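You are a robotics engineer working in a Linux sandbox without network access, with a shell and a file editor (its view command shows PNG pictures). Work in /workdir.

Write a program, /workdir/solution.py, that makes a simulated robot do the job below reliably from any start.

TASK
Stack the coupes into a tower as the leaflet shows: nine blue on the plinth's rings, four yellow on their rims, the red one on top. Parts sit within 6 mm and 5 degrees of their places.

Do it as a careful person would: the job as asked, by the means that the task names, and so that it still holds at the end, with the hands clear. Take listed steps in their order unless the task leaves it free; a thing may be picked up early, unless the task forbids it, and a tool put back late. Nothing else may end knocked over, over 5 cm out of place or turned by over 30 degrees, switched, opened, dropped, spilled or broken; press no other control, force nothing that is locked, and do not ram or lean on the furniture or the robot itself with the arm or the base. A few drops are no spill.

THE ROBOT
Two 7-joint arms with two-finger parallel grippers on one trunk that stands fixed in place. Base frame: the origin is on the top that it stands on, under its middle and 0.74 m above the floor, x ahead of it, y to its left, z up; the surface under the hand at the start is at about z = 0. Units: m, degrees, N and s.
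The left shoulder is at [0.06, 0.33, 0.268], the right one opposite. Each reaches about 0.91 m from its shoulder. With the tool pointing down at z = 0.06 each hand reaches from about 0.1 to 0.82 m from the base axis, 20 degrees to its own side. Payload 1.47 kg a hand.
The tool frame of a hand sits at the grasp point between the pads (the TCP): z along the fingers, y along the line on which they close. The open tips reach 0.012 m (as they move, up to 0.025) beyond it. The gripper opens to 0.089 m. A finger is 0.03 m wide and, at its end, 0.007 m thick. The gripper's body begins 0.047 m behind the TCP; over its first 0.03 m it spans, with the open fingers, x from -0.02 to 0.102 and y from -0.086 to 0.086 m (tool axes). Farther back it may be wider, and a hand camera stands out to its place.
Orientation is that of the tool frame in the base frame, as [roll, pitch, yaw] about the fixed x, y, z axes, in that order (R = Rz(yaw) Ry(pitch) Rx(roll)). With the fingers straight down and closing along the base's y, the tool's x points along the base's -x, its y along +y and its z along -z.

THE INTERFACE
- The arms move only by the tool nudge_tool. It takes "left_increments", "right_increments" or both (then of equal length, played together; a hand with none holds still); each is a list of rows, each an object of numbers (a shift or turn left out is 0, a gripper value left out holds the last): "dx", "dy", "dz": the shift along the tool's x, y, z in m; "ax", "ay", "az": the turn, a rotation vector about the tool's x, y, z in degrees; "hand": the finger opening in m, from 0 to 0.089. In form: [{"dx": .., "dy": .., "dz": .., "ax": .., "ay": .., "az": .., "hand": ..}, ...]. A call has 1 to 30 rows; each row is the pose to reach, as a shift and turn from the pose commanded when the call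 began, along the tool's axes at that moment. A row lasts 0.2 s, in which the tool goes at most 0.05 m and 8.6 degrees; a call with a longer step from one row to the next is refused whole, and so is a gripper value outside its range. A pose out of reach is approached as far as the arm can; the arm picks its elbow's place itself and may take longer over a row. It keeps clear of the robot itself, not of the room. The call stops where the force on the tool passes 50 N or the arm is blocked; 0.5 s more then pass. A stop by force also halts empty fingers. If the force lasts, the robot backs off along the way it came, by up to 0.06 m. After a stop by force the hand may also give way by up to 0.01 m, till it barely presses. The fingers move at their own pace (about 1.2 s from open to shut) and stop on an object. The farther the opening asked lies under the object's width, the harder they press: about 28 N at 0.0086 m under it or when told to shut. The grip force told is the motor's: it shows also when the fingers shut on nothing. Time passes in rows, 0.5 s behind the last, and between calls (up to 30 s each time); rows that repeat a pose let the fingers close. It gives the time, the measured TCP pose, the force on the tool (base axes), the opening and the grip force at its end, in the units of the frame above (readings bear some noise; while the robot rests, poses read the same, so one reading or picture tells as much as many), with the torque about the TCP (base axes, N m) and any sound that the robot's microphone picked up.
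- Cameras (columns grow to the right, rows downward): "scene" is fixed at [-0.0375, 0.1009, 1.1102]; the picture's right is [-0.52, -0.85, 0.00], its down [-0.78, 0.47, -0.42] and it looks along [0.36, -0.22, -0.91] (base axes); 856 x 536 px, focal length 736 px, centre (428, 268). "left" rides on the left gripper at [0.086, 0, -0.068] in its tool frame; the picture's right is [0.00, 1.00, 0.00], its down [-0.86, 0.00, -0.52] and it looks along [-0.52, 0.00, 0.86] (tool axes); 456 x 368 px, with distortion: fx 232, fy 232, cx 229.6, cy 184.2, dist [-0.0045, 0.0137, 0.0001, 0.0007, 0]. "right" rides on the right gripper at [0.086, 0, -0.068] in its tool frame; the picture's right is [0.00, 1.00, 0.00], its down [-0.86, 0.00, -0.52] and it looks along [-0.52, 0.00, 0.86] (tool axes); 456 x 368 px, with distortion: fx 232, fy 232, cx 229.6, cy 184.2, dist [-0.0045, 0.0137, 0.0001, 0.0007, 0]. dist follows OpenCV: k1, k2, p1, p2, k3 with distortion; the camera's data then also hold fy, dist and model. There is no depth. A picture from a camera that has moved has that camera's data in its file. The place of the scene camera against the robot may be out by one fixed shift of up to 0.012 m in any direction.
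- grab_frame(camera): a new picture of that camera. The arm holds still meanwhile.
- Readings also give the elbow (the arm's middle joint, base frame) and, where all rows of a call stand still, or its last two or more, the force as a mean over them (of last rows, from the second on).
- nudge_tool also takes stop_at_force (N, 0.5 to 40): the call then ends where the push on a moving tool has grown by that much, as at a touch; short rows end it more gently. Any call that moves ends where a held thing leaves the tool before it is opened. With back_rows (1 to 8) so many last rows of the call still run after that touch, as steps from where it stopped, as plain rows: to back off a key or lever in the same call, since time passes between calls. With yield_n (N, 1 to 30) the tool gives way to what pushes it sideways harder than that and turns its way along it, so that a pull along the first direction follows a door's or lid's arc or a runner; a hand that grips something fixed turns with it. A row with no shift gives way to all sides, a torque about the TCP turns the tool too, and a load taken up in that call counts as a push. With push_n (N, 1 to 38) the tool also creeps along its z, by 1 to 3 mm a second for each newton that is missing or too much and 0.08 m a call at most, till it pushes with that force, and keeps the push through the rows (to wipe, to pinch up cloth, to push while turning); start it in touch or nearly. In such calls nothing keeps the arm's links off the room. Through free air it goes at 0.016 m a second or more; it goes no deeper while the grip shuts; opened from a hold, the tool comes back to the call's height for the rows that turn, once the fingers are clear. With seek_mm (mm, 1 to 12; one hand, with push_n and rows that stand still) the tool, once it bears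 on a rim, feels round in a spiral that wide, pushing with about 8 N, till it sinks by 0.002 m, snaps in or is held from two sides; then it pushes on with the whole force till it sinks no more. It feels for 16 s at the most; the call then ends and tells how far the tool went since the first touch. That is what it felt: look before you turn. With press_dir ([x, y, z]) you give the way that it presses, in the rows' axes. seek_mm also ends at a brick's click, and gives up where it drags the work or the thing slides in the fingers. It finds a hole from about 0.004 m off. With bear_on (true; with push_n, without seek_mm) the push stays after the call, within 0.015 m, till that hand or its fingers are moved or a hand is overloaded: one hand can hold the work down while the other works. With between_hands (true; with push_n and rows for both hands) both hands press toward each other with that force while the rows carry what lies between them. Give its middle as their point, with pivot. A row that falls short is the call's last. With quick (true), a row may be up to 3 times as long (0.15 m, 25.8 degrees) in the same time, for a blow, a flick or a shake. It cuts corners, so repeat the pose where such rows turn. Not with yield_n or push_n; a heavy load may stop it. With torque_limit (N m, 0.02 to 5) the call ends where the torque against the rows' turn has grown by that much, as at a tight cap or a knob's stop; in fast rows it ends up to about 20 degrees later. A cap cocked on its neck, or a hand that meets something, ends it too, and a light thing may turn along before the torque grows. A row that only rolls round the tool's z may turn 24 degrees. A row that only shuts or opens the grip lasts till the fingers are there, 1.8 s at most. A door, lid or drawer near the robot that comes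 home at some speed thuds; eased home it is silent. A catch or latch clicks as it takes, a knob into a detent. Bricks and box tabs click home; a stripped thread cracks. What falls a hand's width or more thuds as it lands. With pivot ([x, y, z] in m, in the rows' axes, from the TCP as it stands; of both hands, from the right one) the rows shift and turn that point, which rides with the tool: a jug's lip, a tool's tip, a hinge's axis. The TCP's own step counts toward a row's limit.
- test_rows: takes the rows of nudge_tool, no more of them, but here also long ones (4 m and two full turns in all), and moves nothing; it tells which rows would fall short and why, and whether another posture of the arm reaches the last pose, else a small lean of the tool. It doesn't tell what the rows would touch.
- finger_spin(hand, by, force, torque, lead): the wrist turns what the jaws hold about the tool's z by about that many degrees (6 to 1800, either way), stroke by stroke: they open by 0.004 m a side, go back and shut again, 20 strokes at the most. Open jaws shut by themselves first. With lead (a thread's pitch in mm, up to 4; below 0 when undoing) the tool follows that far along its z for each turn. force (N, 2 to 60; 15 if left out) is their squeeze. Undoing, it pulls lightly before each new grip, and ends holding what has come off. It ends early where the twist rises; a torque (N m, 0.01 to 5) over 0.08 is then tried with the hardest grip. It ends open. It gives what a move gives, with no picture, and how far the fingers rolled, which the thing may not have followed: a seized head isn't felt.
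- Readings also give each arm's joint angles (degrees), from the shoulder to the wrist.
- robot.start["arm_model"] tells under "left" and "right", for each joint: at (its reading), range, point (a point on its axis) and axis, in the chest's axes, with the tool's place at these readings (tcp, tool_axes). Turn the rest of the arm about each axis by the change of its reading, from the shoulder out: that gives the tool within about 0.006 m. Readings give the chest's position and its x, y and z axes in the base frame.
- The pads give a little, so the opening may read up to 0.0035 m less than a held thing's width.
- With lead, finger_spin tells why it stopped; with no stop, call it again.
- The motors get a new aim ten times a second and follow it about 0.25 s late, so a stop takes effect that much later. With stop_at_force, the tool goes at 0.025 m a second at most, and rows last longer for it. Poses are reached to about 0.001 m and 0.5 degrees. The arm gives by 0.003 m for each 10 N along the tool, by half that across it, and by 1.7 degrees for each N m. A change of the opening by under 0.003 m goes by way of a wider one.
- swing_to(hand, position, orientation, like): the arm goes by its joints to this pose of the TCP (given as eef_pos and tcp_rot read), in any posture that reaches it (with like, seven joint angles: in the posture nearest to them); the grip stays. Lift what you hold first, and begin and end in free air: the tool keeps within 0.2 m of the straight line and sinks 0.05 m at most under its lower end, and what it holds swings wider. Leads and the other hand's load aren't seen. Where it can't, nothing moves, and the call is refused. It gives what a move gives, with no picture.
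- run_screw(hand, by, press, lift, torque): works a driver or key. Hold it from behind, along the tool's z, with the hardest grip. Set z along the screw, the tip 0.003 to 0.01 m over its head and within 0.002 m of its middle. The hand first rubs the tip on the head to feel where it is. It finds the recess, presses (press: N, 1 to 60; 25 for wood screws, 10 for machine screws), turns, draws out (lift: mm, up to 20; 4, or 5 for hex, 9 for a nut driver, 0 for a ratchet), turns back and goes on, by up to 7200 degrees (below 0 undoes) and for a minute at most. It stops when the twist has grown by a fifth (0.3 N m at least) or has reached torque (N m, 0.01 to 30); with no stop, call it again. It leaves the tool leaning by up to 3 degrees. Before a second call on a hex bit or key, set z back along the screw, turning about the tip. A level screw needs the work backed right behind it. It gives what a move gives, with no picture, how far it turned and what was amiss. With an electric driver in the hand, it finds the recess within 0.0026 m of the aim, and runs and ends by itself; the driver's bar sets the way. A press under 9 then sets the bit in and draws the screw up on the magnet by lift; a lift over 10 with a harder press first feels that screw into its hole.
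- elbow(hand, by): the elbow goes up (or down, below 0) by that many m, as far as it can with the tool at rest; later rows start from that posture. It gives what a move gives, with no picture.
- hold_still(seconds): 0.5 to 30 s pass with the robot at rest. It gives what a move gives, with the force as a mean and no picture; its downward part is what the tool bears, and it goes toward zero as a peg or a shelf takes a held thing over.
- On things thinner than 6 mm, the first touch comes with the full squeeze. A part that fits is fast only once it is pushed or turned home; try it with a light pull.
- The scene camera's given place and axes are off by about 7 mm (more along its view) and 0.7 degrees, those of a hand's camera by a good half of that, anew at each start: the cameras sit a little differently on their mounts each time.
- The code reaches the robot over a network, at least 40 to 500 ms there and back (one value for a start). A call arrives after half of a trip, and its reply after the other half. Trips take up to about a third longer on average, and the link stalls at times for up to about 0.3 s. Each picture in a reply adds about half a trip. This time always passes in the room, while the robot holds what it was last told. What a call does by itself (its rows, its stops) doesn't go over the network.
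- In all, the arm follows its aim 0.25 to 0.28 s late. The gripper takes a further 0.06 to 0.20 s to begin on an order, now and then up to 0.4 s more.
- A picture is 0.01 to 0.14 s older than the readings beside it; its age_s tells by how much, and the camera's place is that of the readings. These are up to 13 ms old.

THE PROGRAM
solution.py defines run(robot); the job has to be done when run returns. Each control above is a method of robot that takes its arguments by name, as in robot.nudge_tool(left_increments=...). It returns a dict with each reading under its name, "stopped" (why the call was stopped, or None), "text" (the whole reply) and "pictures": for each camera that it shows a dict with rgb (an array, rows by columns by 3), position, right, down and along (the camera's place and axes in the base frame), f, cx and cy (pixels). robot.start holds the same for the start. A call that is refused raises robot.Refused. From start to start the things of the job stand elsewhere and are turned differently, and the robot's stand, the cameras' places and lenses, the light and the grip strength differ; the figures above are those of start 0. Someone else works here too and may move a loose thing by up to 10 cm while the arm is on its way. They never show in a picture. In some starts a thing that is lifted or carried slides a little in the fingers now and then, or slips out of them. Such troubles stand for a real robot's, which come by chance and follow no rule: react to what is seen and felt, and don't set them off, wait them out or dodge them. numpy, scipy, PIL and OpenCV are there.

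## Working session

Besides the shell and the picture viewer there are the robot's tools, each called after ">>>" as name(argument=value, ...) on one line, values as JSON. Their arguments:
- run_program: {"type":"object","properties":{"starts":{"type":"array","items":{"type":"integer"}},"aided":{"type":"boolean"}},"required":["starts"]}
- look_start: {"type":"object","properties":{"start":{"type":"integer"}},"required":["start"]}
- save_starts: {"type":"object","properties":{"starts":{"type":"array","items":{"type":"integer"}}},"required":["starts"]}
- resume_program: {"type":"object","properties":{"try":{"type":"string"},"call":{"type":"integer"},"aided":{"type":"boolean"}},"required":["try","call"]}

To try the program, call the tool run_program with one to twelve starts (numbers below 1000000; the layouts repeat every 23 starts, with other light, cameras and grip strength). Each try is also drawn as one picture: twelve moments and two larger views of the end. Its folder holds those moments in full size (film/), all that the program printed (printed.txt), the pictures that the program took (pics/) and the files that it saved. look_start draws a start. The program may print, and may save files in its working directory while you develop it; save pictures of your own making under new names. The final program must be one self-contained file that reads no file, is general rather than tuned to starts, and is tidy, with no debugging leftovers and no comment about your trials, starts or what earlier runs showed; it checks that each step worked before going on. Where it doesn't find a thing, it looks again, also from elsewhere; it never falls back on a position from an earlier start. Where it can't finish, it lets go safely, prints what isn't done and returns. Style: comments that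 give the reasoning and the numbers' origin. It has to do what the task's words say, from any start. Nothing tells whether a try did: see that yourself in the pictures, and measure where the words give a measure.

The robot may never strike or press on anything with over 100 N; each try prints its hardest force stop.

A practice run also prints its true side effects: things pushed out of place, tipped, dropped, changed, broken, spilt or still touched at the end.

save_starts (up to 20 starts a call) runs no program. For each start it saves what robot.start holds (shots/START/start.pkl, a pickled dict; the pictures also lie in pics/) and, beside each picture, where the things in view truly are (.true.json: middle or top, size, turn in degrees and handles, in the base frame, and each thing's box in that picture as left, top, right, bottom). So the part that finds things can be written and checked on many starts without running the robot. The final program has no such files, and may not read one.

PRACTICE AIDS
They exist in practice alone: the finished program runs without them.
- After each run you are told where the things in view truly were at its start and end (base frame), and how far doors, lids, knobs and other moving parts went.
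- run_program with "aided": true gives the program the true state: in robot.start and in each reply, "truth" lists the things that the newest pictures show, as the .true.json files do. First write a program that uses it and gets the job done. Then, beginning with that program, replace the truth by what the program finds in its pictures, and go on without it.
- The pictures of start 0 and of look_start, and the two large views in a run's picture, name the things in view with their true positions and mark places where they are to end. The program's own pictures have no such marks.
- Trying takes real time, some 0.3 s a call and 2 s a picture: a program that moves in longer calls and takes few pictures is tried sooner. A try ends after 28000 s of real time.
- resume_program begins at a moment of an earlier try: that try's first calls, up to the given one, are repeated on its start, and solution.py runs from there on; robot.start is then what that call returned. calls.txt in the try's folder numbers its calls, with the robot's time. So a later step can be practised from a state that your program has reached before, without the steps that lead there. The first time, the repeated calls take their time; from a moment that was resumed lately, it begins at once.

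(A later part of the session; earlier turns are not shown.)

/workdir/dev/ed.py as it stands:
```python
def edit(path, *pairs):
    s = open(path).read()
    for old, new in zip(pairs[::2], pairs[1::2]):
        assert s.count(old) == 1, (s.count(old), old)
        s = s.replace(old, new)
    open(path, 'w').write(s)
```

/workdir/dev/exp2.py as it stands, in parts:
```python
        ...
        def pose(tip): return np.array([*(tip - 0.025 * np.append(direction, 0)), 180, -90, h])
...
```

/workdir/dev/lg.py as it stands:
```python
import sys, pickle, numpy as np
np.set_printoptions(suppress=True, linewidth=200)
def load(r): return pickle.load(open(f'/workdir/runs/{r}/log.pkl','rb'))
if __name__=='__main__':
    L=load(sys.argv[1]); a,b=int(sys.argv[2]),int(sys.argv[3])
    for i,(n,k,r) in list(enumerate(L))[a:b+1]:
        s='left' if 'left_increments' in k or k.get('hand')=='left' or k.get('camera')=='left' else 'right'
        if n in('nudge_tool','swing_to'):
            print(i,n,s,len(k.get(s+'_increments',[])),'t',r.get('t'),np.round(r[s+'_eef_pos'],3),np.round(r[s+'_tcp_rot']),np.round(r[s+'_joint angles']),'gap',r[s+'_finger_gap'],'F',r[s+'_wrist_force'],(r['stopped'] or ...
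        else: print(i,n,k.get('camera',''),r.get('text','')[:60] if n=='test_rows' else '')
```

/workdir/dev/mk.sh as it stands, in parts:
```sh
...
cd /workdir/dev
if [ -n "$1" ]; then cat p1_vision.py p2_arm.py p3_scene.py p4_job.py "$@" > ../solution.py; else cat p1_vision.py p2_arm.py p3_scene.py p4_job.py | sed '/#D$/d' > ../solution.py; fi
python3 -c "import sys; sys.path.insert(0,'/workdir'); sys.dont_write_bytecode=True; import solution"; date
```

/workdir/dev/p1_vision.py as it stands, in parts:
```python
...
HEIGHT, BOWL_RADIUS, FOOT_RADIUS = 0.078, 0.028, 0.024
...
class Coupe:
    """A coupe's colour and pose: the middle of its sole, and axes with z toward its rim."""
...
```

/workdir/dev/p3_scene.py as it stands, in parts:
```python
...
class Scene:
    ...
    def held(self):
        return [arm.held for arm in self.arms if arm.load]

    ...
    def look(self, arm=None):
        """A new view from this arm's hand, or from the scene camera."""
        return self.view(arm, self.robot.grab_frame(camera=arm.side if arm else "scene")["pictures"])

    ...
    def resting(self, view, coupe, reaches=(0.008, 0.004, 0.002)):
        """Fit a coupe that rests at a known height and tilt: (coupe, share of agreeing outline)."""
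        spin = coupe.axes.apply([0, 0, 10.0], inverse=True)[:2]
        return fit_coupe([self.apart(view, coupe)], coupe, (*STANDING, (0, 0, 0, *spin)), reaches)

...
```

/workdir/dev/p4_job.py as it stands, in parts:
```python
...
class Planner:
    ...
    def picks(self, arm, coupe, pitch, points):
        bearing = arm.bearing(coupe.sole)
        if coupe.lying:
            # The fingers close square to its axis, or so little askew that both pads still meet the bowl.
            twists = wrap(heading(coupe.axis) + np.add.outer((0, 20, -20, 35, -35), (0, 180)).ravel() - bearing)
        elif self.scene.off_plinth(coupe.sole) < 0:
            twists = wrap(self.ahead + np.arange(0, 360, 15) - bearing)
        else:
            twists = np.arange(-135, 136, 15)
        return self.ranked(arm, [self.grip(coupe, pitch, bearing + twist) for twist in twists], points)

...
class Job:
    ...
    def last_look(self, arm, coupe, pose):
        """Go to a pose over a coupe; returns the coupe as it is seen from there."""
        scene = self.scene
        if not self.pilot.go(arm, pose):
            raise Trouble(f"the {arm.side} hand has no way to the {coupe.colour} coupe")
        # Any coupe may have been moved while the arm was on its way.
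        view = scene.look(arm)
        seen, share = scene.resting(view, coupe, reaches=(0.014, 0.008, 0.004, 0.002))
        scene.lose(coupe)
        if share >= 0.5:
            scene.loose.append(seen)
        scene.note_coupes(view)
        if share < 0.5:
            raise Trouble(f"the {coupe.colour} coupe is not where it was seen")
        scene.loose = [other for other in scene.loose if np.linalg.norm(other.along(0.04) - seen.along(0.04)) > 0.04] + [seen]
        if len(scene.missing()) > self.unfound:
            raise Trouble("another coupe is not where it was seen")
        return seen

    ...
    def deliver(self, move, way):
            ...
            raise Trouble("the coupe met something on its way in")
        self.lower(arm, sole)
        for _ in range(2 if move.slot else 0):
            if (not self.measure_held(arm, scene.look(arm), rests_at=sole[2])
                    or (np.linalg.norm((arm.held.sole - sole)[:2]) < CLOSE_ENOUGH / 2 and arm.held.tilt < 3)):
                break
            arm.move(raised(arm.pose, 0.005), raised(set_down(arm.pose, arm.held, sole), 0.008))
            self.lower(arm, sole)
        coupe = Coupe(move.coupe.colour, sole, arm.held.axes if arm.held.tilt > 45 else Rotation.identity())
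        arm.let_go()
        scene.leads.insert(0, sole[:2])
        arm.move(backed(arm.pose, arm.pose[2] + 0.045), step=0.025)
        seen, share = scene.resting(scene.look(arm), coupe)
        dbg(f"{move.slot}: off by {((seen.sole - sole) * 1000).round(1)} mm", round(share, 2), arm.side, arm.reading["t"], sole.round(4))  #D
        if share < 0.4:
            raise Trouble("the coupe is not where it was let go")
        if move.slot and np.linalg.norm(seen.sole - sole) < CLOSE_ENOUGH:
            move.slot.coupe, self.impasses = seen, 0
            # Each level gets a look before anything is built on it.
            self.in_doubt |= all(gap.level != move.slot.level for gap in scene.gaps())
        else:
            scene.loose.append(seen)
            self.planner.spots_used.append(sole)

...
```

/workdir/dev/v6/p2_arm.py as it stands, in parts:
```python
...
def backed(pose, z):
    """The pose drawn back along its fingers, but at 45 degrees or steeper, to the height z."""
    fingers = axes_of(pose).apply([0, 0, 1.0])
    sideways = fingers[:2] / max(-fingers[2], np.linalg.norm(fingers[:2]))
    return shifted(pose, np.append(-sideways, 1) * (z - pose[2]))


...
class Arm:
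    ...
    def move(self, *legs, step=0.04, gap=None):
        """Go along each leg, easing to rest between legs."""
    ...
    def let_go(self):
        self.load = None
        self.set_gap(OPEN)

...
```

```bash
cd /workdir/dev; cat > /tmp/q.py <<'E'
import sys; sys.path.insert(0,'/workdir/dev')
import lg, numpy as np
run, a, b = sys.argv[1], int(sys.argv[2]), int(sys.argv[3]); near=np.array([float(sys.argv[4]),float(sys.argv[5])])
L=lg.load(run)
for i in range(a,b+1):
    n,k,r=L[i]
    ts=[t for t in (r.get('truth') or []) if t['name'].endswith('coupe')]
    s='left' if 'left_increments' in k or k.get('hand')=='left' or k.get('camera')=='left' else 'right'
    if ts:
        key=[x for x in ts[0] if x in('middle','centre','top')][0]
        t=min(ts,key=lambda t:np.linalg.norm(np.array(t[key][:2])-near))
        print(i,n,{x:v for x,v in t.items() if x!='box'}, np.round(r.get(s+'_eef_pos',0),3), np.round(r.get(s+'_tcp_rot',0)), r.get(s+'_finger_gap'))
E
python3 /tmp/q.py 020_start12 185 212 0.44 -0.35 | cut -c1-260; echo; python3 /tmp/q.py 020_start9 200 232 0.44 -0.15 | cut -c1-260
```

```text
185 nudge_tool {'name': 'yellow coupe', 'centre': [0.467, -0.25, 0.039], 'size': [0.056, 0.056, 0.078], 'yaw': -4.0, 'tilt': 0, 'foot_top_z': [0.0, 0.078]} [ 0.461 -0.338  0.153] [180.  44. -94.] 0.0699
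186 nudge_tool {'name': 'yellow coupe', 'centre': [0.467, -0.25, 0.039], 'size': [0.056, 0.056, 0.078], 'yaw': -4.0, 'tilt': 0, 'foot_top_z': [0.0, 0.078]} [ 0.466 -0.255  0.068] [180.  44. -94.] 0.0699
187 nudge_tool {'name': 'yellow coupe', 'centre': [0.466, -0.25, 0.039], 'size': [0.056, 0.056, 0.078], 'yaw': -4.0, 'tilt': 0, 'foot_top_z': [0.0, 0.078]} [ 0.466 -0.255  0.067] [180.  44. -94.] 0.0556
188 test_rows {'name': 'yellow coupe', 'centre': [0.466, -0.25, 0.039], 'size': [0.056, 0.056, 0.078], 'yaw': -4.0, 'tilt': 0, 'foot_top_z': [0.0, 0.078]} 0 0 None
189 nudge_tool {'name': 'yellow coupe', 'centre': [0.458, -0.368, 0.159], 'size': [0.056, 0.056, 0.078], 'yaw': -4.0, 'tilt': 0, 'foot_top_z': [0.12, 0.198]} [ 0.458 -0.373  0.188] [180.  44. -94.] 0.0556
190 nudge_tool {'name': 'yellow coupe', 'centre': [0.449, -0.464, 0.176], 'size': [0.056, 0.056, 0.078], 'yaw': 159.0, 'tilt': 77, 'foot_top_z': [0.139, 0.213]} [ 0.439 -0.489  0.186] [180. -36.  68.] 0.0556
191 nudge_tool {'name': 'yellow coupe', 'centre': [0.433, -0.475, 0.181], 'size': [0.056, 0.056, 0.078], 'yaw': -180.0, 'tilt': 88, 'foot_top_z': [0.15, 0.212]} [ 0.433 -0.503  0.186] [180. -46.  90.] 0.0556
192 swing_to {'name': 'yellow coupe', 'centre': [0.433, -0.476, 0.182], 'size': [0.056, 0.056, 0.078], 'yaw': -180.0, 'tilt': 88, 'foot_top_z': [0.151, 0.213]} [ 0.433 -0.504  0.187] [180. -46.  90.] 0.0556
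193 swing_to {'name': 'yellow coupe', 'centre': [0.433, -0.475, 0.182], 'size': [0.056, 0.056, 0.078], 'yaw': -180.0, 'tilt': 88, 'foot_top_z': [0.151, 0.213]} [ 0.434 -0.503  0.187] [180. -46.  90.] 0.0556
194 nudge_tool {'name': 'yellow coupe', 'centre': [0.433, -0.381, 0.088], 'size': [0.056, 0.056, 0.078], 'yaw': -180.0, 'tilt': 88, 'foot_top_z': [0.057, 0.119]} [ 0.434 -0.41   0.093] [180. -46.  90.] 0.0556
195 nudge_tool {'name': 'yellow coupe', 'centre': [0.434, -0.347, 0.054], 'size': [0.056, 0.056, 0.078], 'yaw': -180.0, 'tilt': 88, 'foot_top_z': [0.023, 0.085]} [ 0.434 -0.376  0.059] [180. -46.  90.] 0.0556
196 grab_frame {'name': 'yellow coupe', 'centre': [0.434, -0.347, 0.054], 'size': [0.056, 0.056, 0.078], 'yaw': -180.0, 'tilt': 88, 'foot_top_z': [0.023, 0.085]} 0 0 None
197 nudge_tool {'name': 'yellow coupe', 'centre': [0.432, -0.347, 0.038], 'size': [0.056, 0.056, 0.078], 'yaw': -180.0, 'tilt': 88, 'foot_top_z': [0.007, 0.069]} [ 0.432 -0.375  0.043] [180. -46.  90.] 0.0556
198 nudge_tool {'name': 'yellow coupe', 'centre': [0.432, -0.348, 0.034], 'size': [0.056, 0.056, 0.078], 'yaw': -180.0, 'tilt': 88, 'foot_top_z': [0.003, 0.065]} [ 0.432 -0.376  0.039] [180. -46.  90.] 0.0556
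199 nudge_tool {'name': 'yellow coupe', 'centre': [0.432, -0.347, 0.027], 'size': [0.056, 0.056, 0.078], 'yaw': -180.0, 'tilt': 88, 'foot_top_z': [-0.004, 0.058]} [ 0.432 -0.375  0.032] [180. -46.  90.] 0.0556
200 nudge_tool {'name': 'yellow coupe', 'centre': [0.439, -0.347, 0.026], 'size': [0.056, 0.056, 0.078], 'yaw': -179.0, 'tilt': 87, 'foot_top_z': [-0.01, 0.062]} [ 0.432 -0.375  0.032] [180. -46.  90.] 0.0695
201 nudge_tool {'name': 'yellow coupe', 'centre': [0.44, -0.347, 0.026], 'size': [0.056, 0.056, 0.078], 'yaw': 178.0, 'tilt': 87, 'foot_top_z': [-0.01, 0.062]} [ 0.433 -0.42   0.078] [180. -46.  90.] 0.0695
202 grab_frame {'name': 'yellow coupe', 'centre': [0.44, -0.347, 0.026], 'size': [0.056, 0.056, 0.078], 'yaw': 178.0, 'tilt': 87, 'foot_top_z': [-0.01, 0.062]} 0 0 None
203 test_rows {'name': 'yellow coupe', 'centre': [0.44, -0.347, 0.026], 'size': [0.056, 0.056, 0.078], 'yaw': 178.0, 'tilt': 87, 'foot_top_z': [-0.01, 0.062]} 0 0 None
204 nudge_tool {'name': 'yellow coupe', 'centre': [0.44, -0.347, 0.026], 'size': [0.056, 0.056, 0.078], 'yaw': 178.0, 'tilt': 87, 'foot_top_z': [-0.01, 0.062]} [ 0.429 -0.342  0.139] [180.  -0.  -1.] 0.0695
205 swing_to {'name': 'yellow coupe', 'centre': [0.44, -0.347, 0.026], 'size': [0.056, 0.056, 0.078], 'yaw': 178.0, 'tilt': 87, 'foot_top_z': [-0.01, 0.062]} [ 0.43  -0.343  0.139] [180.  -0.  -1.] 0.0695
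206 swing_to {'name': 'yellow coupe', 'centre': [0.44, -0.347, 0.026], 'size': [0.056, 0.056, 0.078], 'yaw': 178.0, 'tilt': 87, 'foot_top_z': [-0.01, 0.062]} [ 0.43  -0.343  0.14 ] [180.  -0.  -1.] 0.0695
207 test_rows {'name': 'yellow coupe', 'centre': [0.44, -0.347, 0.026], 'size': [0.056, 0.056, 0.078], 'yaw': 178.0, 'tilt': 87, 'foot_top_z': [-0.01, 0.062]} 0 0 None
208 nudge_tool {'name': 'yellow coupe', 'centre': [0.44, -0.347, 0.026], 'size': [0.056, 0.056, 0.078], 'yaw': 178.0, 'tilt': 87, 'foot_top_z': [-0.01, 0.062]} [ 0.43  -0.343  0.138] [180.  -0.  -1.] 0.0695
209 grab_frame {'name': 'yellow coupe', 'centre': [0.44, -0.347, 0.026], 'size': [0.056, 0.056, 0.078], 'yaw': 178.0, 'tilt': 87, 'foot_top_z': [-0.01, 0.062]} 0 0 None
210 hold_still {'name': 'yellow coupe', 'centre': [0.44, -0.347, 0.026], 'size': [0.056, 0.056, 0.078], 'yaw': 178.0, 'tilt': 87, 'foot_top_z': [-0.01, 0.062]} [ 0.43  -0.343  0.138] [180.  -0.  -1.] 0.0695
211 grab_frame {'name': 'yellow coupe', 'centre': [0.44, -0.347, 0.026], 'size': [0.056, 0.056, 0.078], 'yaw': 178.0, 'tilt': 87, 'foot_top_z': [-0.01, 0.062]} 0 0 None
212 test_rows {'name': 'yellow coupe', 'centre': [0.44, -0.347, 0.026], 'size': [0.056, 0.056, 0.078], 'yaw': 178.0, 'tilt': 87, 'foot_top_z': [-0.01, 0.062]} 0 0 None

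200 swing_to {'name': 'yellow coupe', 'centre': [0.432, -0.295, 0.18], 'size': [0.056, 0.056, 0.078], 'yaw': 0.0, 'tilt': 90, 'foot_top_z': [0.15, 0.211]} [ 0.433 -0.322  0.187] [180. -46.  90.] 0.0554
201 swing_to {'name': 'yellow coupe', 'centre': [0.433, -0.295, 0.18], 'size': [0.056, 0.056, 0.078], 'yaw': 0.0, 'tilt': 90, 'foot_top_z': [0.15, 0.21]} [ 0.433 -0.322  0.186] [180. -46.  90.] 0.0554
202 swing_to {'name': 'yellow coupe', 'centre': [0.433, -0.295, 0.181], 'size': [0.056, 0.056, 0.078], 'yaw': 0.0, 'tilt': 90, 'foot_top_z': [0.15, 0.211]} [ 0.433 -0.323  0.187] [180. -46.  90.] 0.0554
203 nudge_tool {'name': 'yellow coupe', 'centre': [0.434, -0.202, 0.087], 'size': [0.056, 0.056, 0.078], 'yaw': 0.0, 'tilt': 90, 'foot_top_z': [0.057, 0.118]} [ 0.434 -0.229  0.093] [180. -46.  90.] 0.0554
204 nudge_tool {'name': 'yellow coupe', 'centre': [0.432, -0.168, 0.054], 'size': [0.056, 0.056, 0.078], 'yaw': 0.0, 'tilt': 90, 'foot_top_z': [0.023, 0.084]} [ 0.432 -0.195  0.06 ] [180. -46.  90.] 0.0554
205 grab_frame {'name': 'yellow coupe', 'centre': [0.432, -0.168, 0.054], 'size': [0.056, 0.056, 0.078], 'yaw': 0.0, 'tilt': 90, 'foot_top_z': [0.023, 0.084]} 0 0 None
206 nudge_tool {'name': 'yellow coupe', 'centre': [0.433, -0.168, 0.034], 'size': [0.056, 0.056, 0.078], 'yaw': 0.0, 'tilt': 90, 'foot_top_z': [0.004, 0.065]} [ 0.433 -0.195  0.04 ] [180. -46.  90.] 0.0554
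207 nudge_tool {'name': 'yellow coupe', 'centre': [0.434, -0.167, 0.031], 'size': [0.056, 0.056, 0.078], 'yaw': 0.0, 'tilt': 90, 'foot_top_z': [0.001, 0.061]} [ 0.434 -0.194  0.037] [180. -46.  90.] 0.0554
208 nudge_tool {'name': 'yellow coupe', 'centre': [0.434, -0.167, 0.028], 'size': [0.056, 0.056, 0.078], 'yaw': 0.0, 'tilt': 90, 'foot_top_z': [-0.002, 0.058]} [ 0.434 -0.194  0.034] [180. -46.  90.] 0.0554
209 nudge_tool {'name': 'yellow coupe', 'centre': [0.437, -0.166, 0.027], 'size': [0.056, 0.056, 0.078], 'yaw': 1.0, 'tilt': 86, 'foot_top_z': [-0.004, 0.058]} [ 0.434 -0.194  0.034] [180. -46.  90.] 0.0704
210 nudge_tool {'name': 'yellow coupe', 'centre': [0.437, -0.166, 0.027], 'size': [0.056, 0.056, 0.078], 'yaw': 1.0, 'tilt': 86, 'foot_top_z': [-0.004, 0.058]} [ 0.432 -0.239  0.08 ] [-180.  -46.   90.] 0.0704
211 grab_frame {'name': 'yellow coupe', 'centre': [0.437, -0.166, 0.027], 'size': [0.056, 0.056, 0.078], 'yaw': 1.0, 'tilt': 86, 'foot_top_z': [-0.004, 0.058]} 0 0 None
212 test_rows {'name': 'yellow coupe', 'centre': [0.437, -0.166, 0.027], 'size': [0.056, 0.056, 0.078], 'yaw': 1.0, 'tilt': 86, 'foot_top_z': [-0.004, 0.058]} 0 0 None
213 nudge_tool {'name': 'yellow coupe', 'centre': [0.437, -0.166, 0.027], 'size': [0.056, 0.056, 0.078], 'yaw': 1.0, 'tilt': 86, 'foot_top_z': [-0.004, 0.058]} [ 0.433 -0.3    0.139] [-180.  -46.   90.] 0.0704
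214 swing_to {'name': 'yellow coupe', 'centre': [0.437, -0.166, 0.027], 'size': [0.056, 0.056, 0.078], 'yaw': 1.0, 'tilt': 86, 'foot_top_z': [-0.004, 0.058]} [ 0.433 -0.3    0.139] [-180.  -46.   90.] 0.0704
215 test_rows {'name': 'yellow coupe', 'centre': [0.437, -0.166, 0.027], 'size': [0.056, 0.056, 0.078], 'yaw': 1.0, 'tilt': 86, 'foot_top_z': [-0.004, 0.058]} 0 0 None
216 nudge_tool {'name': 'yellow coupe', 'centre': [0.437, -0.166, 0.027], 'size': [0.056, 0.056, 0.078], 'yaw': 1.0, 'tilt': 86, 'foot_top_z': [-0.004, 0.058]} [ 0.44 -0.2   0.14] [-180.   -0.  -54.] 0.0704
217 swing_to {'name': 'yellow coupe', 'centre': [0.437, -0.166, 0.027], 'size': [0.056, 0.056, 0.078], 'yaw': 1.0, 'tilt': 86, 'foot_top_z': [-0.004, 0.058]} [ 0.44  -0.201  0.139] [-180.    0.  -54.] 0.0704
218 swing_to {'name': 'yellow coupe', 'centre': [0.437, -0.166, 0.027], 'size': [0.056, 0.056, 0.078], 'yaw': 1.0, 'tilt': 86, 'foot_top_z': [-0.004, 0.058]} [ 0.44  -0.201  0.139] [-180.    0.  -54.] 0.0704
219 swing_to {'name': 'yellow coupe', 'centre': [0.437, -0.166, 0.027], 'size': [0.056, 0.056, 0.078], 'yaw': 1.0, 'tilt': 86, 'foot_top_z': [-0.004, 0.058]} [ 0.44  -0.201  0.139] [-180.    0.  -54.] 0.0704
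220 test_rows {'name': 'yellow coupe', 'centre': [0.437, -0.166, 0.027], 'size': [0.056, 0.056, 0.078], 'yaw': 1.0, 'tilt': 86, 'foot_top_z': [-0.004, 0.058]} 0 0 None
221 nudge_tool {'name': 'yellow coupe', 'centre': [0.437, -0.166, 0.027], 'size': [0.056, 0.056, 0.078], 'yaw': 1.0, 'tilt': 86, 'foot_top_z': [-0.004, 0.058]} [ 0.44  -0.202  0.136] [-180.    0.  -54.] 0.0704
222 grab_frame {'name': 'yellow coupe', 'centre': [0.437, -0.166, 0.027], 'size': [0.056, 0.056, 0.078], 'yaw': 1.0, 'tilt': 86, 'foot_top_z': [-0.004, 0.058]} 0 0 None
223 test_rows {'name': 'yellow coupe', 'centre': [0.437, -0.166, 0.027], 'size': [0.056, 0.056, 0.078], 'yaw': 1.0, 'tilt': 86, 'foot_top_z': [-0.004, 0.058]} 0 0 None
224 nudge_tool {'name': 'yellow coupe', 'centre': [0.437, -0.166, 0.027], 'size': [0.056, 0.056, 0.078], 'yaw': 1.0, 'tilt': 86, 'foot_top_z': [-0.004, 0.058]} [ 0.442 -0.202  0.135] [180.   0. -54.] 0.0704
225 nudge_tool {'name': 'yellow coupe', 'centre': [0.437, -0.166, 0.027], 'size': [0.056, 0.056, 0.078], 'yaw': 1.0, 'tilt': 86, 'foot_top_z': [-0.004, 0.058]} [ 0.442 -0.2    0.031] [180.   0. -54.] 0.0704
226 nudge_tool {'name': 'yellow coupe', 'centre': [0.418, -0.161, 0.027], 'size': [0.056, 0.056, 0.078], 'yaw': -10.0, 'tilt': 86, 'foot_top_z': [-0.015, 0.069]} [ 0.442 -0.201  0.031] [180.   0. -54.] 0.0395
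227 hold_still {'name': 'yellow coupe', 'centre': [0.418, -0.161, 0.027], 'size': [0.056, 0.056, 0.078], 'yaw': -10.0, 'tilt': 86, 'foot_top_z': [-0.015, 0.069]} [ 0.442 -0.2    0.031] [180.   0. -54.] 0.0395
228 nudge_tool {'name': 'yellow coupe', 'centre': [0.418, -0.161, 0.027], 'size': [0.056, 0.056, 0.078], 'yaw': -10.0, 'tilt': 86, 'foot_top_z': [-0.015, 0.069]} [ 0.442 -0.201  0.031] [-180.    0.  -54.] 0.0703
229 nudge_tool {'name': 'yellow coupe', 'centre': [0.418, -0.161, 0.027], 'size': [0.056, 0.056, 0.078], 'yaw': -10.0, 'tilt': 86, 'foot_top_z': [-0.015, 0.069]} [ 0.441 -0.202  0.135] [-180.   -0.  -54.] 0.0703
230 grab_frame {'name': 'yellow coupe', 'centre': [0.418, -0.161, 0.027], 'size': [0.056, 0.056, 0.078], 'yaw': -10.0, 'tilt': 86, 'foot_top_z': [-0.015, 0.069]} 0 0 None
231 test_rows {'name': 'yellow coupe', 'centre': [0.418, -0.161, 0.027], 'size': [0.056, 0.056, 0.078], 'yaw': -10.0, 'tilt': 86, 'foot_top_z': [-0.015, 0.069]} 0 0 None
232 nudge_tool {'name': 'yellow coupe', 'centre': [0.418, -0.161, 0.027], 'size': [0.056, 0.056, 0.078], 'yaw': -10.0, 'tilt': 86, 'foot_top_z': [-0.015, 0.069]} [ 0.509 -0.205  0.25 ] [-180.   -0.  -27.] 0.0703
```

```bash
cd /workdir/dev; mkdir -p v7; cp p1_vision.py p2_arm.py p3_scene.py p4_job.py mock.py v7/; cat > e.py <<'E'
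from ed import edit
edit('p4_job.py',
"np.add.outer((0, 20, -20, 35, -35), (0, 180))", "np.add.outer((0, 20, -20), (0, 180))",
"""        coupe = Coupe(move.coupe.colour, sole, arm.held.axes if arm.held.tilt > 45 else Rotation.identity())
        arm.let_go()
        scene.leads.insert(0, sole[:2])
        arm.move(backed(arm.pose, arm.pose[2] + 0.045), step=0.025)
        seen, share = scene.resting(scene.look(arm), coupe)
""",
"""        arm.let_go()
        scene.leads.insert(0, sole[:2])
        if not move.slot:
            self.planner.spots_used.append(sole)
        arm.move(backed(arm.pose, arm.pose[2] + 0.045), step=0.025)
        if sole[2] == BOWL_RADIUS:
            # On its side it rolls a little way, so it counts as missing till a search has found it.
            return
        seen, share = scene.resting(scene.look(arm), Coupe(move.coupe.colour, sole))
""",
"""            scene.loose.append(seen)
            self.planner.spots_used.append(sole)
""", """            scene.loose.append(seen)
""")
E
python3 e.py; ./mk.sh dbg.py; cat all.sh sum.sh; ls /tmp/mock 2>/dev/null | head -30; sed -n 1,60p mock.py
```

```text
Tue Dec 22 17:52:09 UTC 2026
#!/bin/bash
# usage: all.sh tag starts...
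tag=$1; shift; mkdir -p /tmp/mock/$tag; cd /workdir/dev; cp ../solution.py /tmp/mock/$tag/solution.py
printf '%s\n' "$@" | SOL=/tmp/mock/$tag xargs -P 2 -I{} sh -c "timeout 900 python3 -u mock.py {} > /tmp/mock/$tag/{}.txt 2>&1"
./sum.sh $tag "$@"
#!/bin/bash
tag=$1; shift
for n in "$@"; do f=/tmp/mock/$tag/$n.txt; echo "$n: $(tail -1 $f | cut -c8-240 | sed 's/ pics.*swings/ sw/; s/events=\[\]//') no=$(grep -c '  no ' $f) tr=$(grep -c TROUBLE $f) det=$(grep -c DETOUR $f) imp=$(grep -c IMPASSE $f)"; done
a
b
f
g
h
"""Kinematic stand-in for the robot, to test the planner's logic offline."""
import sys, copy, types, time, os
sys.dont_write_bytecode = True
sys.path.insert(0, os.environ.get('SOL', '/workdir'))
os.environ.setdefault('OMP_NUM_THREADS','1'); os.environ.setdefault('OPENBLAS_NUM_THREADS','1')
import numpy as np, cv2
cv2.setNumThreads(1)
import c as C
import solution as S
from scipy.spatial.transform import Rotation as Rot
COL = {'blue': (0.12, 0.30, 0.66), 'yellow': (0.80, 0.56, 0.10), 'red': (0.70, 0.10, 0.14)}
BALL = S.circles([(np.sqrt(1 - z * z), z) for z in np.linspace(-1, 1, 7)], 12)
CAM = np.array([[0, 1, 0], [-0.857, 0, -0.515], [-0.515, 0, 0.857]])

CEN = [-.2,-.19,0,-.1,0,.1,.1,0,-.15,0,-.05,-.15,-.2,-.05,-.09,0,-.04,0,.1,-.1,.1,-.15,0]
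import json
def layout(L):
    th = json.load(open('/workdir/dev/layouts.json')).get(str(L), [])
    for k in (L, L + 23, L + 46):
        if k < 63:
            for t in C.truth(k):
                if not any(t['name'] == o['name'] and np.linalg.norm(np.subtract(t['centre'], o['centre'])) < 0.03 for o in th): th.append(t)
    return th

class Mock:
    class Refused(Exception): pass
    def __init__(self, n, slips=(), moves=(), seed=0, jitter=0, knocks=(), shove=None):
        self.knocks, self.shove = dict(knocks), shove
        self.rng = np.random.default_rng(seed + n)
        st = C.start(n); th = layout(n % 23)
        self.st = st; self.t = 0; self.events = []; self.carries = 0; self.slips = dict(slips); self.moves = set(moves); self.pics = 0; self.tests = 0; self.swings = 0
        pl = [t for t in th if 'plinth' in t['name']][0]; lf = [t for t in th if t['name'] == 'leaflet'][0]
        self.plinth = np.array([*pl['centre'][:2], (pl['yaw'] + 45) % 90 - 45]); self.mid = CEN[n % 23]
        self.leaflet = np.array([lf['centre'][0] - 0.0985, lf['centre'][1], (lf['yaw'] + 45) % 90 - 45])
        self.coupes = [S.Coupe(t['name'].split()[0], (*t['centre'][:2], 0)) for t in th if t['name'].endswith('coupe')]
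        for col, cnt in S.COUNTS.items():
            have = [k for k in self.coupes if k.colour == col]
            for k in have[cnt:]: self.coupes.remove(k)
            for _ in range(cnt - len(have)): self.coupes.append(S.Coupe(col, self.free_place(np.array([0.3, self.mid]), 0.45)))
        for _ in range(jitter):
            for k in list(self.coupes):
                self.coupes.remove(k); self.coupes.append(S.Coupe(k.colour, self.free_place(k.sole[:2], 0.1)))
        self.start = st
        self.arms = {s: S.Arm(self, s) for s in ('left', 'right')}
        self.q = {s: a.angles for s, a in self.arms.items()}
        self.pose = {s: a.pose.copy() for s, a in self.arms.items()}
        self.gap = {s: 0.089 for s in self.arms}; self.held = {s: None for s in self.arms}; self.force = {s: 0 for s in self.arms}
        self.rays = {}; self.travel = 0; self.cam_err = np.random.default_rng(n).normal(0, 1.3, 6)
        self.start = dict(st, pictures={c: self.render(c) for c in ('scene', 'left', 'right')})
    def free_place(self, near, within):
        while True:
            within *= 1.002
            p = near + self.rng.uniform(-within, within, 2)
            if (np.linalg.norm(p - near) < within and 0.02 < p[0] < self.leaflet[0] - 0.04 and abs(p[1] - self.mid) < 0.5
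                and min(np.linalg.norm(p - b) for b in ((.06, .33), (.06, -.33), (0, 0))) > 0.105
                and np.abs(S.turned(p - self.plinth[:2], -self.plinth[2])).max() > 0.15
                and all(np.linalg.norm(k.along(0.04)[:2] - p) > 0.083 for k in self.coupes)): return np.append(p, 0)
    def render(self, cam):
        self.pics += 1
        p = {k: v for k, v in self.st['pictures'][cam].items() if k != 'rgb'}
```

```bash
cd /workdir/dev; sed -n 60,330p mock.py
```

```text
        p = {k: v for k, v in self.st['pictures'][cam].items() if k != 'rgb'}
        h, w = self.st['pictures'][cam]['rgb'].shape[:2]
        if cam != 'scene':
            R = S.axes_of(self.pose[cam]); p['position'] = (self.pose[cam][:3] + R.apply([0.086, 0, -0.068])).tolist()
            p['right'], p['down'], p['along'] = R.apply(CAM / np.linalg.norm(CAM, axis=1, keepdims=True)).tolist()
        if cam not in self.rays:
            uv = np.stack(np.meshgrid(np.arange(w), np.arange(h)), -1).reshape(-1, 1, 2).astype(float)
            self.rays[cam] = S.at_height(cv2.undistortPoints(uv, C.K(p), C.D(p)).reshape(h, w, 2), 1).astype(np.float32)
        d = self.rays[cam] @ C.Rc(p).astype(np.float32); o = np.float32(p['position'])
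        img = np.full((h, w, 3), 0.75, np.float32)
        t = -o[2] / np.minimum(d[..., 2], -1e-3); img[(np.abs(o[1] + t * d[..., 1] - self.mid) > 0.63) | (o[0] + t * d[..., 0] < -0.12)] = 0.35
        t = (0.012 - o[2]) / np.minimum(d[..., 2], -1e-3); xy = S.turned(o[:2] + t[..., None] * d[..., :2] - self.plinth[:2], -self.plinth[2])
        on = np.abs(xy).max(-1) < 0.105
        rr = np.linalg.norm(xy[on] - np.clip(np.round(xy[on] / 0.062), -1, 1) * 0.062, axis=-1); px = t[on] / p['f']
        img[on] = 0.16 + np.clip((0.0008 - np.abs(rr - 0.0256)) / px + 0.5, 0, 1)[:, None] * np.float32((0.5, 0.45, 0.36))
        a = self.leaflet[2]; up = np.append(S.unit(a) * 0.5, 0.866); ac = np.append(S.unit(a + 90), 0); n = np.cross(up, ac); o0 = np.append(self.leaflet[:2], 0)
        t = ((o0 - o) @ n) / (d @ n + 1e-9); P = o + t[..., None] * d - o0
        row = np.floor(15.5 - P @ up / 0.02).astype(int); col = np.floor(10.5 - P @ ac / 0.02).astype(int)
        on = (t > 0) & (row >= 0) & (row < 15) & (col >= 0) & (col < 21)
        img[on] = np.array([[0.2 + 0.3 * '#+.'.index(m) for m in r] for r in S.LEAFLET])[row[on], col[on], None]
        v = types.SimpleNamespace(position=o, axes=C.Rc(p), focal=np.array([p['f'], p.get('fy', p['f'])]), centre=np.array([p['cx'], p['cy']]), dist=C.D(p))
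        def paint(part, colour, alpha):
            if ((part - o) @ v.axes[2]).min() < 0.01: return
            px = S.View.project(v, part); lo = np.clip(px.min(0).astype(int) - 2, 0, (w, h)); hi = np.clip(px.max(0).astype(int) + 3, 0, (w, h))
            if (hi - lo).min() < 2: return
            m = np.zeros(((hi[1] - lo[1]) * 4, (hi[0] - lo[0]) * 4), np.uint8)
            cv2.fillConvexPoly(m, cv2.convexHull(np.round(((px - lo + 0.5) * 4 - 0.5) * 4).astype(np.int32)), 255, shift=2)
            m = cv2.resize(m, tuple(hi - lo), interpolation=cv2.INTER_AREA)[..., None] / 255 * alpha
            sub = img[lo[1]:hi[1], lo[0]:hi[0]]; sub += m * (np.float32(colour) - sub)
        balls = [b for b in np.vstack([S.POLE] + [a.bulk(self.q[s])[:32 if s == cam else 36] for s, a in self.arms.items()]) if np.linalg.norm(b[:3] - o) > b[3] + 0.03]
        for k in sorted(self.coupes + balls, key=lambda k: -np.linalg.norm((k[:3] if isinstance(k, np.ndarray) else k.along(0.05)) - o)):
            if isinstance(k, np.ndarray):
                paint(k[:3] + BALL * min(k[3] - 0.006, 0.065), (0.55,) * 3, 1); continue
            bowl, foot, stem = k.parts(48)
            for part, al in ((foot, 0.9), (stem, 0.7), (bowl, 0.75)): paint(part, COL[k.colour], al)
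        if cam != 'scene':
            for part in S.hand_corners(self.pose[cam], self.gap[cam])[:2]: paint(part, (0.08,) * 3, 1)
            img[int(0.85 * h):] = 0.1
        if cam == 'scene':
            if p['along'][2] > -0.6: img[:, :200] = 0.12
            p['position'] = (np.array(p['position']) + self.cam_err[:3] * 0.004).tolist()
            p['right'], p['down'], p['along'] = Rot.from_rotvec(self.cam_err[3:] * 0.45, degrees=True).apply(C.Rc(p)).tolist()
        img = cv2.GaussianBlur(img, (0, 0), 0.6) + self.rng.normal(0, 0.004, img.shape).astype(np.float32)
        p['rgb'] = np.clip(img * 255, 0, 255).astype(np.uint8); p['age_s'] = 0.05
        if os.environ.get('PICS'): cv2.imwrite('/tmp/mock_%03d_%s.png' % (self.pics, cam), p['rgb'][..., ::-1])
        return p
    def reply(self, stopped=None):
        r = {'t': round(self.t, 1), 'stopped': stopped, 'text': stopped or '', 'pictures': {}}
        for s in self.arms:
            r.update({s + '_eef_pos': (self.pose[s][:3] + self.rng.normal(0, 0.0002, 3)).tolist(), s + '_tcp_rot': S.wrap(self.pose[s][3:]).tolist(), s + '_joint angles': self.q[s].tolist(),
                      s + '_finger_gap': self.gap[s], s + '_grip_force': self.force[s], s + '_wrist_force': [0, 0, 0]})
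        return r
    def grab_frame(self, camera): self.t += 0.15; return {'pictures': {camera: self.render(camera)}}
    def hold_still(self, seconds): self.t += seconds; return self.reply()
    def goals(self, side, rows):
        p0 = self.pose[side]; R0 = S.axes_of(p0); out = []; last = p0
        for r in rows:
            e = (R0 * Rot.from_rotvec([r.get(k, 0) for k in ('ax', 'ay', 'az')], degrees=True)).as_euler('xyz', degrees=True)
            last = np.append(p0[:3] + R0.apply([r.get(k, 0) for k in ('dx', 'dy', 'dz')]), last[3:] + S.wrap(e - last[3:])); out.append(last)
        return out
    def selfhit(self, side, q, pose):
        if q is None or self.arms[side].slack(q) < 0: return 'joint'
        o = 'left' if side == 'right' else 'right'; mine = self.arms[side].bulk(q); his = self.arms[o].bulk(self.q[o])
        if S.between(mine[S.SWINGING], his) < 0 or S.clearance(pose, his) < -0.003: return 'other arm'
        if S.between(mine[S.SWINGING], S.POLE) < 0 or S.clearance(pose, S.POLE) < -0.003: return 'pole'
        if S.between(mine[S.WRIST], mine[S.TRUNK]) < 0 or S.clearance(pose, mine[S.TRUNK]) < -0.003: return 'own trunk'
    def test_rows(self, **k):
        self.tests += 1; self.t += 0.5
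        side = 'left' if 'left_increments' in k else 'right'; rows = k[side + '_increments']; assert len(rows) <= 30
        q = self.q[side]; g = np.vstack([self.pose[side]] + self.goals(side, rows))
        if np.linalg.norm(np.diff(g[:, :3], axis=0), axis=1).sum() > 4: raise self.Refused('long')
        for pose in S.eased(g, 0.04):
            q = self.arms[side].solve(pose, q); why = self.selfhit(side, q, pose)
            if why: return {'text': 'would fall short: %s at %s' % (why, pose.round(2))}
        return {'text': 'every row is in reach'}
    def swing_to(self, hand, position, orientation, like):
        self.t += 1.5; self.swings += 1; arm = self.arms[hand]; goal = S.continued(np.append(position, orientation), self.pose[hand])
        q = arm.solve(goal, np.array(like) + self.rng.normal(0, 0.7, 7))
        if q is None or self.selfhit(hand, q, goal): raise self.Refused('cannot')
        for a in np.linspace(self.q[hand], q, 9)[1:]:
            if (r := self.advance(hand, goal if (a == q).all() else S.continued(arm.pose_of(a), self.pose[hand]), a, None)): return r
        return self.reply()
    def support(self, k):
        z = 0.012 if np.abs(S.turned(k.sole[:2] - self.plinth[:2], -self.plinth[2])).max() < 0.105 else 0
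        if k.lying: return 0.012 * (np.abs(S.turned(k.shell()[:, :2] - self.plinth[:2], -self.plinth[2])).max(1)[k.shell()[:, 2] < k.shell()[:, 2].min() + 0.008] < 0.105).any()
        return max([z] + [o.sole[2] + 0.078 for o in self.coupes if o is not k and o.tilt < 5 and np.linalg.norm(o.sole[:2] - k.sole[:2]) < 0.05 and o.sole[2] + 0.06 < k.sole[2]])
    def lay(self, k):
        """Put it on its side somewhere near."""
        near = k.sole[:2].copy(); others = np.vstack([o.shell() for o in self.coupes if o is not k] + [S.leaflet_sheet(self.leaflet, 0.01)])
        for n in range(1000):
            p = near + self.rng.normal(0, 0.08 + n / 2000, 2)
            k.axes = Rot.from_euler('yz', [86.7, self.rng.uniform(-180, 180)], degrees=True); k.sole = np.append(p, 0.024) - 0.039 * k.axis * (1, 1, 0)
            ends = np.array([k.along(0), k.along(0.078)])[:, :2]; off = np.abs(S.turned(ends - self.plinth[:2], -self.plinth[2])).max(1) - 0.105
            if off.max() < -0.003: k.sole[2] += 0.012
            elif off.min() < 0.03: continue
            if (0.0 < p[0] < self.leaflet[0] - 0.03 and abs(p[1] - self.mid) < 0.56 and min(np.linalg.norm(p - b) for b in ((.06, .33), (.06, -.33), (0, 0))) > 0.105
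                and k.clearance(others) > 0.002): return
    def note(self, what):
        if what[:30] not in [e[:30] for e in self.events[-2:]]: self.events.append(what); print('  MOCK EVENT', what)
    def knock(self, kind):
        on = [k for k in self.coupes if k.sole[2] > 0.005 and k.tilt < 5 and k not in self.held.values()]
        top = [k for k in on if not any(np.linalg.norm(o.sole[:2] - k.sole[:2]) < 0.05 and o.sole[2] > k.sole[2] + 0.05 for o in on)]
        for _ in range(2 if kind == 'two' else 1):
            if not top: return
            k = top.pop(self.rng.integers(len(top))); print('  MOCK knock', kind, k.colour, k.sole.round(3))
            if kind == 'shift':
                for _ in range(50):
                    p = k.sole + np.append(S.unit(self.rng.uniform(0, 360)) * self.rng.uniform(0.007, 0.012), 0)
                    if all(np.linalg.norm(o.sole - p) > 0.0565 for o in on if o is not k): k.sole = p; break
            else: self.lay(k)
    def grip(self, side, want):
        pose = self.pose[side]; R = S.axes_of(pose); k = self.held[side]
        if k is not None and want > 0.056:
            self.held[side] = None; low = k.shell()[:, 2].min(); sup = self.support(k)
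            if k.tilt < 15 and low - sup < 0.02: k.axes = Rot.identity(); k.sole[2] = sup
            elif abs(k.tilt - 90) < 12 and low - sup < 0.005: pass
            else: self.note('dropped %.3f tilt %.0f' % (low - sup, k.tilt)); self.lay(k)
        if self.held[side] is None:
            self.gap[side] = want; self.force[side] = 0
            for k in self.coupes:
                loc = R.apply(k.along(0.068) - pose[:3], inverse=True)
                if want < 0.056 and abs(k.axis @ R.apply([0, 1, 0])) < 0.65 and abs(loc[0]) < 0.016 and abs(loc[1]) < 0.014 and -0.016 < loc[2] < 0.028:
                    k.sole = k.sole - R.apply([0, loc[1], 0]); self.held[side] = k; self.gap[side] = 0.0555; self.force[side] = 28; self.carries += 1; self.travel = 0
                    self.slip_at = self.rng.uniform(0.05, 0.5)
    def nudge_tool(self, stop_at_force=None, push_n=None, **k):
        if push_n:
            side = 'left' if 'left_increments' in k else 'right'; goal = self.goals(side, k[side + '_increments'])[-1]
            c = min(self.coupes, key=lambda c: S.clearance(self.pose[side], c.shell()))
            c.sole = c.sole + (goal - self.pose[side])[:3] * (0.5, 0.5, 0); goal[2] += 0.004
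            self.q[side] = self.arms[side].solve(goal, self.q[side]); self.pose[side] = goal; self.events = [e for e in self.events[:-1]]
            return self.reply()
        side = 'left' if 'left_increments' in k else 'right'; rows = k[side + '_increments']; assert 0 < len(rows) <= 30
        arm = self.arms[side]; self.t += 0.7; goals = self.goals(side, rows)
        for a, b in zip([self.pose[side]] + goals, goals):
            if np.linalg.norm(a[:3] - b[:3]) > 0.0501 or np.degrees((S.axes_of(a).inv() * S.axes_of(b)).magnitude()) > 8.61: raise self.Refused('long row')
        if self.shove and self.held[side] is not None:
            self.plinth[:2] += self.shove; self.shove = None
            for k in list(self.coupes):
                if k is not self.held[side] and np.abs(S.turned(k.sole[:2] - self.plinth[:2], -self.plinth[2])).max() < 0.14:
                    self.coupes.remove(k); k.sole = self.free_place(k.sole[:2], 0.3); self.coupes.append(k)
        if self.carries in self.moves and self.held[side] is None and goals[-1][2] < 0.13 and not stop_at_force and len(rows) > 6:
            k = sorted(self.coupes, key=lambda k: np.linalg.norm(k.sole[:2] - goals[-1][:2]))[self.rng.integers(3)]
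            if k.sole[2] < 0.005:
                self.moves.discard(self.carries); self.coupes.remove(k); k.sole = self.free_place(k.sole[:2], 0.1); self.coupes.append(k); print('  MOCK moved', k.colour, k.sole.round(3))
        for row, goal in zip(rows, goals):
            self.t += 0.2
            if 'hand' in row: self.grip(side, row['hand'])
            n = int(np.linalg.norm(goal[:3] - self.pose[side][:3]) / (0.001 if stop_at_force else 0.02)) + 1
            for pose in np.linspace(self.pose[side], goal, n + 1)[1:]:
                if (r := self.advance(side, pose, arm.solve(pose, self.q[side]), stop_at_force)): return r
        return self.reply()
    def advance(self, side, pose, q, stop_at_force):
        arm = self.arms[side]; why = self.selfhit(side, q, pose) if not stop_at_force or q is None else None
        if why: self.note('fell short: ' + why + str(pose.round(2))); return self.reply()
        h = self.held[side]; others = [o.shell() for o in self.coupes if o is not h and np.linalg.norm(o.sole - pose[:3]) < 0.3]
        pts = np.vstack(others + [S.leaflet_sheet(self.leaflet, 0.02)])
        hit = 'hand' if S.clearance(pose, pts, S.hand_boxes(self.gap[side])) <= 0 or S.hand_corners(pose, self.gap[side])[..., 2].min() < 0 else None
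        if h is not None:
            new = S.carried(h, self.pose[side], pose); low = new.shell()[:, 2].min() - 0.002
            if low < self.support(h) - 0.0003 and pose[2] < self.pose[side][2] - 1e-4:
                if not stop_at_force: self.note('held rams support')
                return self.reply('touch')
            if new.clearance(pts) <= 0 and np.linalg.norm(new.shell()[::3, None] - pts, axis=-1).min() < 0.002: hit = 'held'
        if hit:
            self.note('%s hits something at %s guarded=%s' % (hit, pose.round(3), stop_at_force)); return self.reply('the force on the tool passed its limit')
        b = arm.bulk(q)[S.SWINGING]; room = np.minimum(0.64 + b[:, 1] - self.mid - b[:, 3], np.maximum(0.65 - b[:, 1] + self.mid, 0.22 - b[:, 0]) - b[:, 3]).min()
        if S.between(b, pts) < 0: self.note('arm hits things %s' % side)
        if room < 0 and self.t > 12: self.note('wall %s %.3f' % (side, room))
        if h is not None:
            h.sole, h.axes = new.sole, new.axes; self.travel += np.linalg.norm(pose[:3] - self.pose[side][:3])
        self.pose[side], self.q[side] = pose, q
        if h is not None and self.carries in self.slips and self.travel > self.slip_at:
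            kind = self.slips.pop(self.carries); print('  MOCK slip', kind, h.sole.round(3))
            if kind == 'slide':
                ax = h.axes.apply(S.axes_of(pose).apply([0, 1, 0]), inverse=True); m = h.moved([0, 0, self.rng.uniform(-0.016, 0.007), *(ax[:2] * self.rng.uniform(-3, 3))]); h.sole, h.axes = m.sole, m.axes
            else:
                self.held[side] = None; self.gap[side] = 0.04; self.force[side] = 0
                if kind == 'lie': self.lay(h)
                else:
                    self.coupes.remove(h); h.sole = self.free_place(h.sole[:2], 0.2); self.coupes.append(h); h.axes = Rot.identity()
                    if kind == 'flip': h.axes = Rot.from_euler('x', 180, degrees=True); h.sole[2] = 0.078
                if self.carries in self.knocks: self.knock(self.knocks.pop(self.carries))
                return self.reply('what the hand held has left it')
    def verdict(self):
        slots = [(0, c, 'blue') for c in S.RINGS] + [(1, c / 2, 'yellow') for c in S.RINGS if c.all()] + [(2, np.zeros(2), 'red')]
        errs = [min(np.linalg.norm(k.sole - S.at_height(S.on_plinth(self.plinth, c), 0.012 + 0.078 * l)) + (k.tilt > 5) for k in self.coupes if k.colour == col) for l, c, col in slots]
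        return '%s done=%d worst=%.1f carries=%d t=%d pics=%d tests=%d swings=%d events=%s' % ('OK ' if max(errs) < 0.006 and not self.events else 'BAD', sum(e < 0.006 for e in errs), max(errs) * 1000, self.carries, self.t, self.pics, self.tests, self.swings, self.events)

def one(n, **k):
    m = Mock(n, **k); t0 = time.time()
    S.Recorder.save = lambda self: None
    try: S.run(m)
    except Exception:
        import traceback; traceback.print_exc(file=sys.stdout); m.events.append('CRASH')
    print('RESULT', os.environ.get('TAG', ''), n, m.verdict(), 'cpu %d' % (time.time() - t0), flush=True)

def fuzz(seed):
    r = np.random.default_rng(seed); n = int(r.integers(63))
    slips = {int(c): str(r.choice(['lie', 'stand', 'flip', 'slide'], p=[.6, .1, .05, .25])) for c in r.integers(1, 20, r.integers(1, 5))}
    knocks = {c: str(r.choice(['shift', 'lie', 'two'])) for c in slips if r.random() < 0.25}
    k = dict(seed=seed, slips=slips, knocks=knocks, moves=[int(c) for c in r.integers(0, 15, r.integers(3))], jitter=int(r.random() < 0.5))
    if r.random() < 0.08: k['shove'] = tuple(r.uniform(-0.04, 0.04, 2).round(3).tolist())
    print('FUZZ', n, k); return n, k

if __name__ == '__main__':
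    if sys.argv[1][0] == 'f': n, k = fuzz(int(sys.argv[1][1:])); one(n, **k); sys.exit()
    k = eval(os.environ.get('OPT', '{}'))
    for n in sys.argv[1:]: one(int(n), **k)
```

```bash
cd /workdir/dev; timeout 560 ./all.sh i f1 f2 f3 f4 f5 f6
```

```text
f1:  29 OK  done=14 worst=0.3 carries=17 t=603 sw=38  cpu 34 no=4 tr=1 det=2 imp=0
f2:  52 OK  done=14 worst=0.4 carries=17 t=617 sw=45  cpu 47 no=45 tr=1 det=3 imp=0
f3:  51 OK  done=14 worst=0.3 carries=16 t=570 sw=33  cpu 29 no=0 tr=0 det=1 imp=0
f4:  45 OK  done=14 worst=0.3 carries=39 t=1386 sw=55  cpu 88 no=50 tr=3 det=3 imp=0
f5:  42 OK  done=14 worst=0.2 carries=31 t=1142 sw=90  cpu 201 no=657 tr=4 det=5 imp=2
f6:  28 OK  done=14 worst=0.4 carries=17 t=676 sw=59  cpu 42 no=10 tr=1 det=2 imp=0
```

```bash
cd /workdir/dev; nohup ./all.sh j $(for i in $(seq 100 139); do echo f$i; done) > /tmp/mock_j.txt 2>&1 &
sleep 1; grep -c truth /workdir/solution.py
```

```text
0
```

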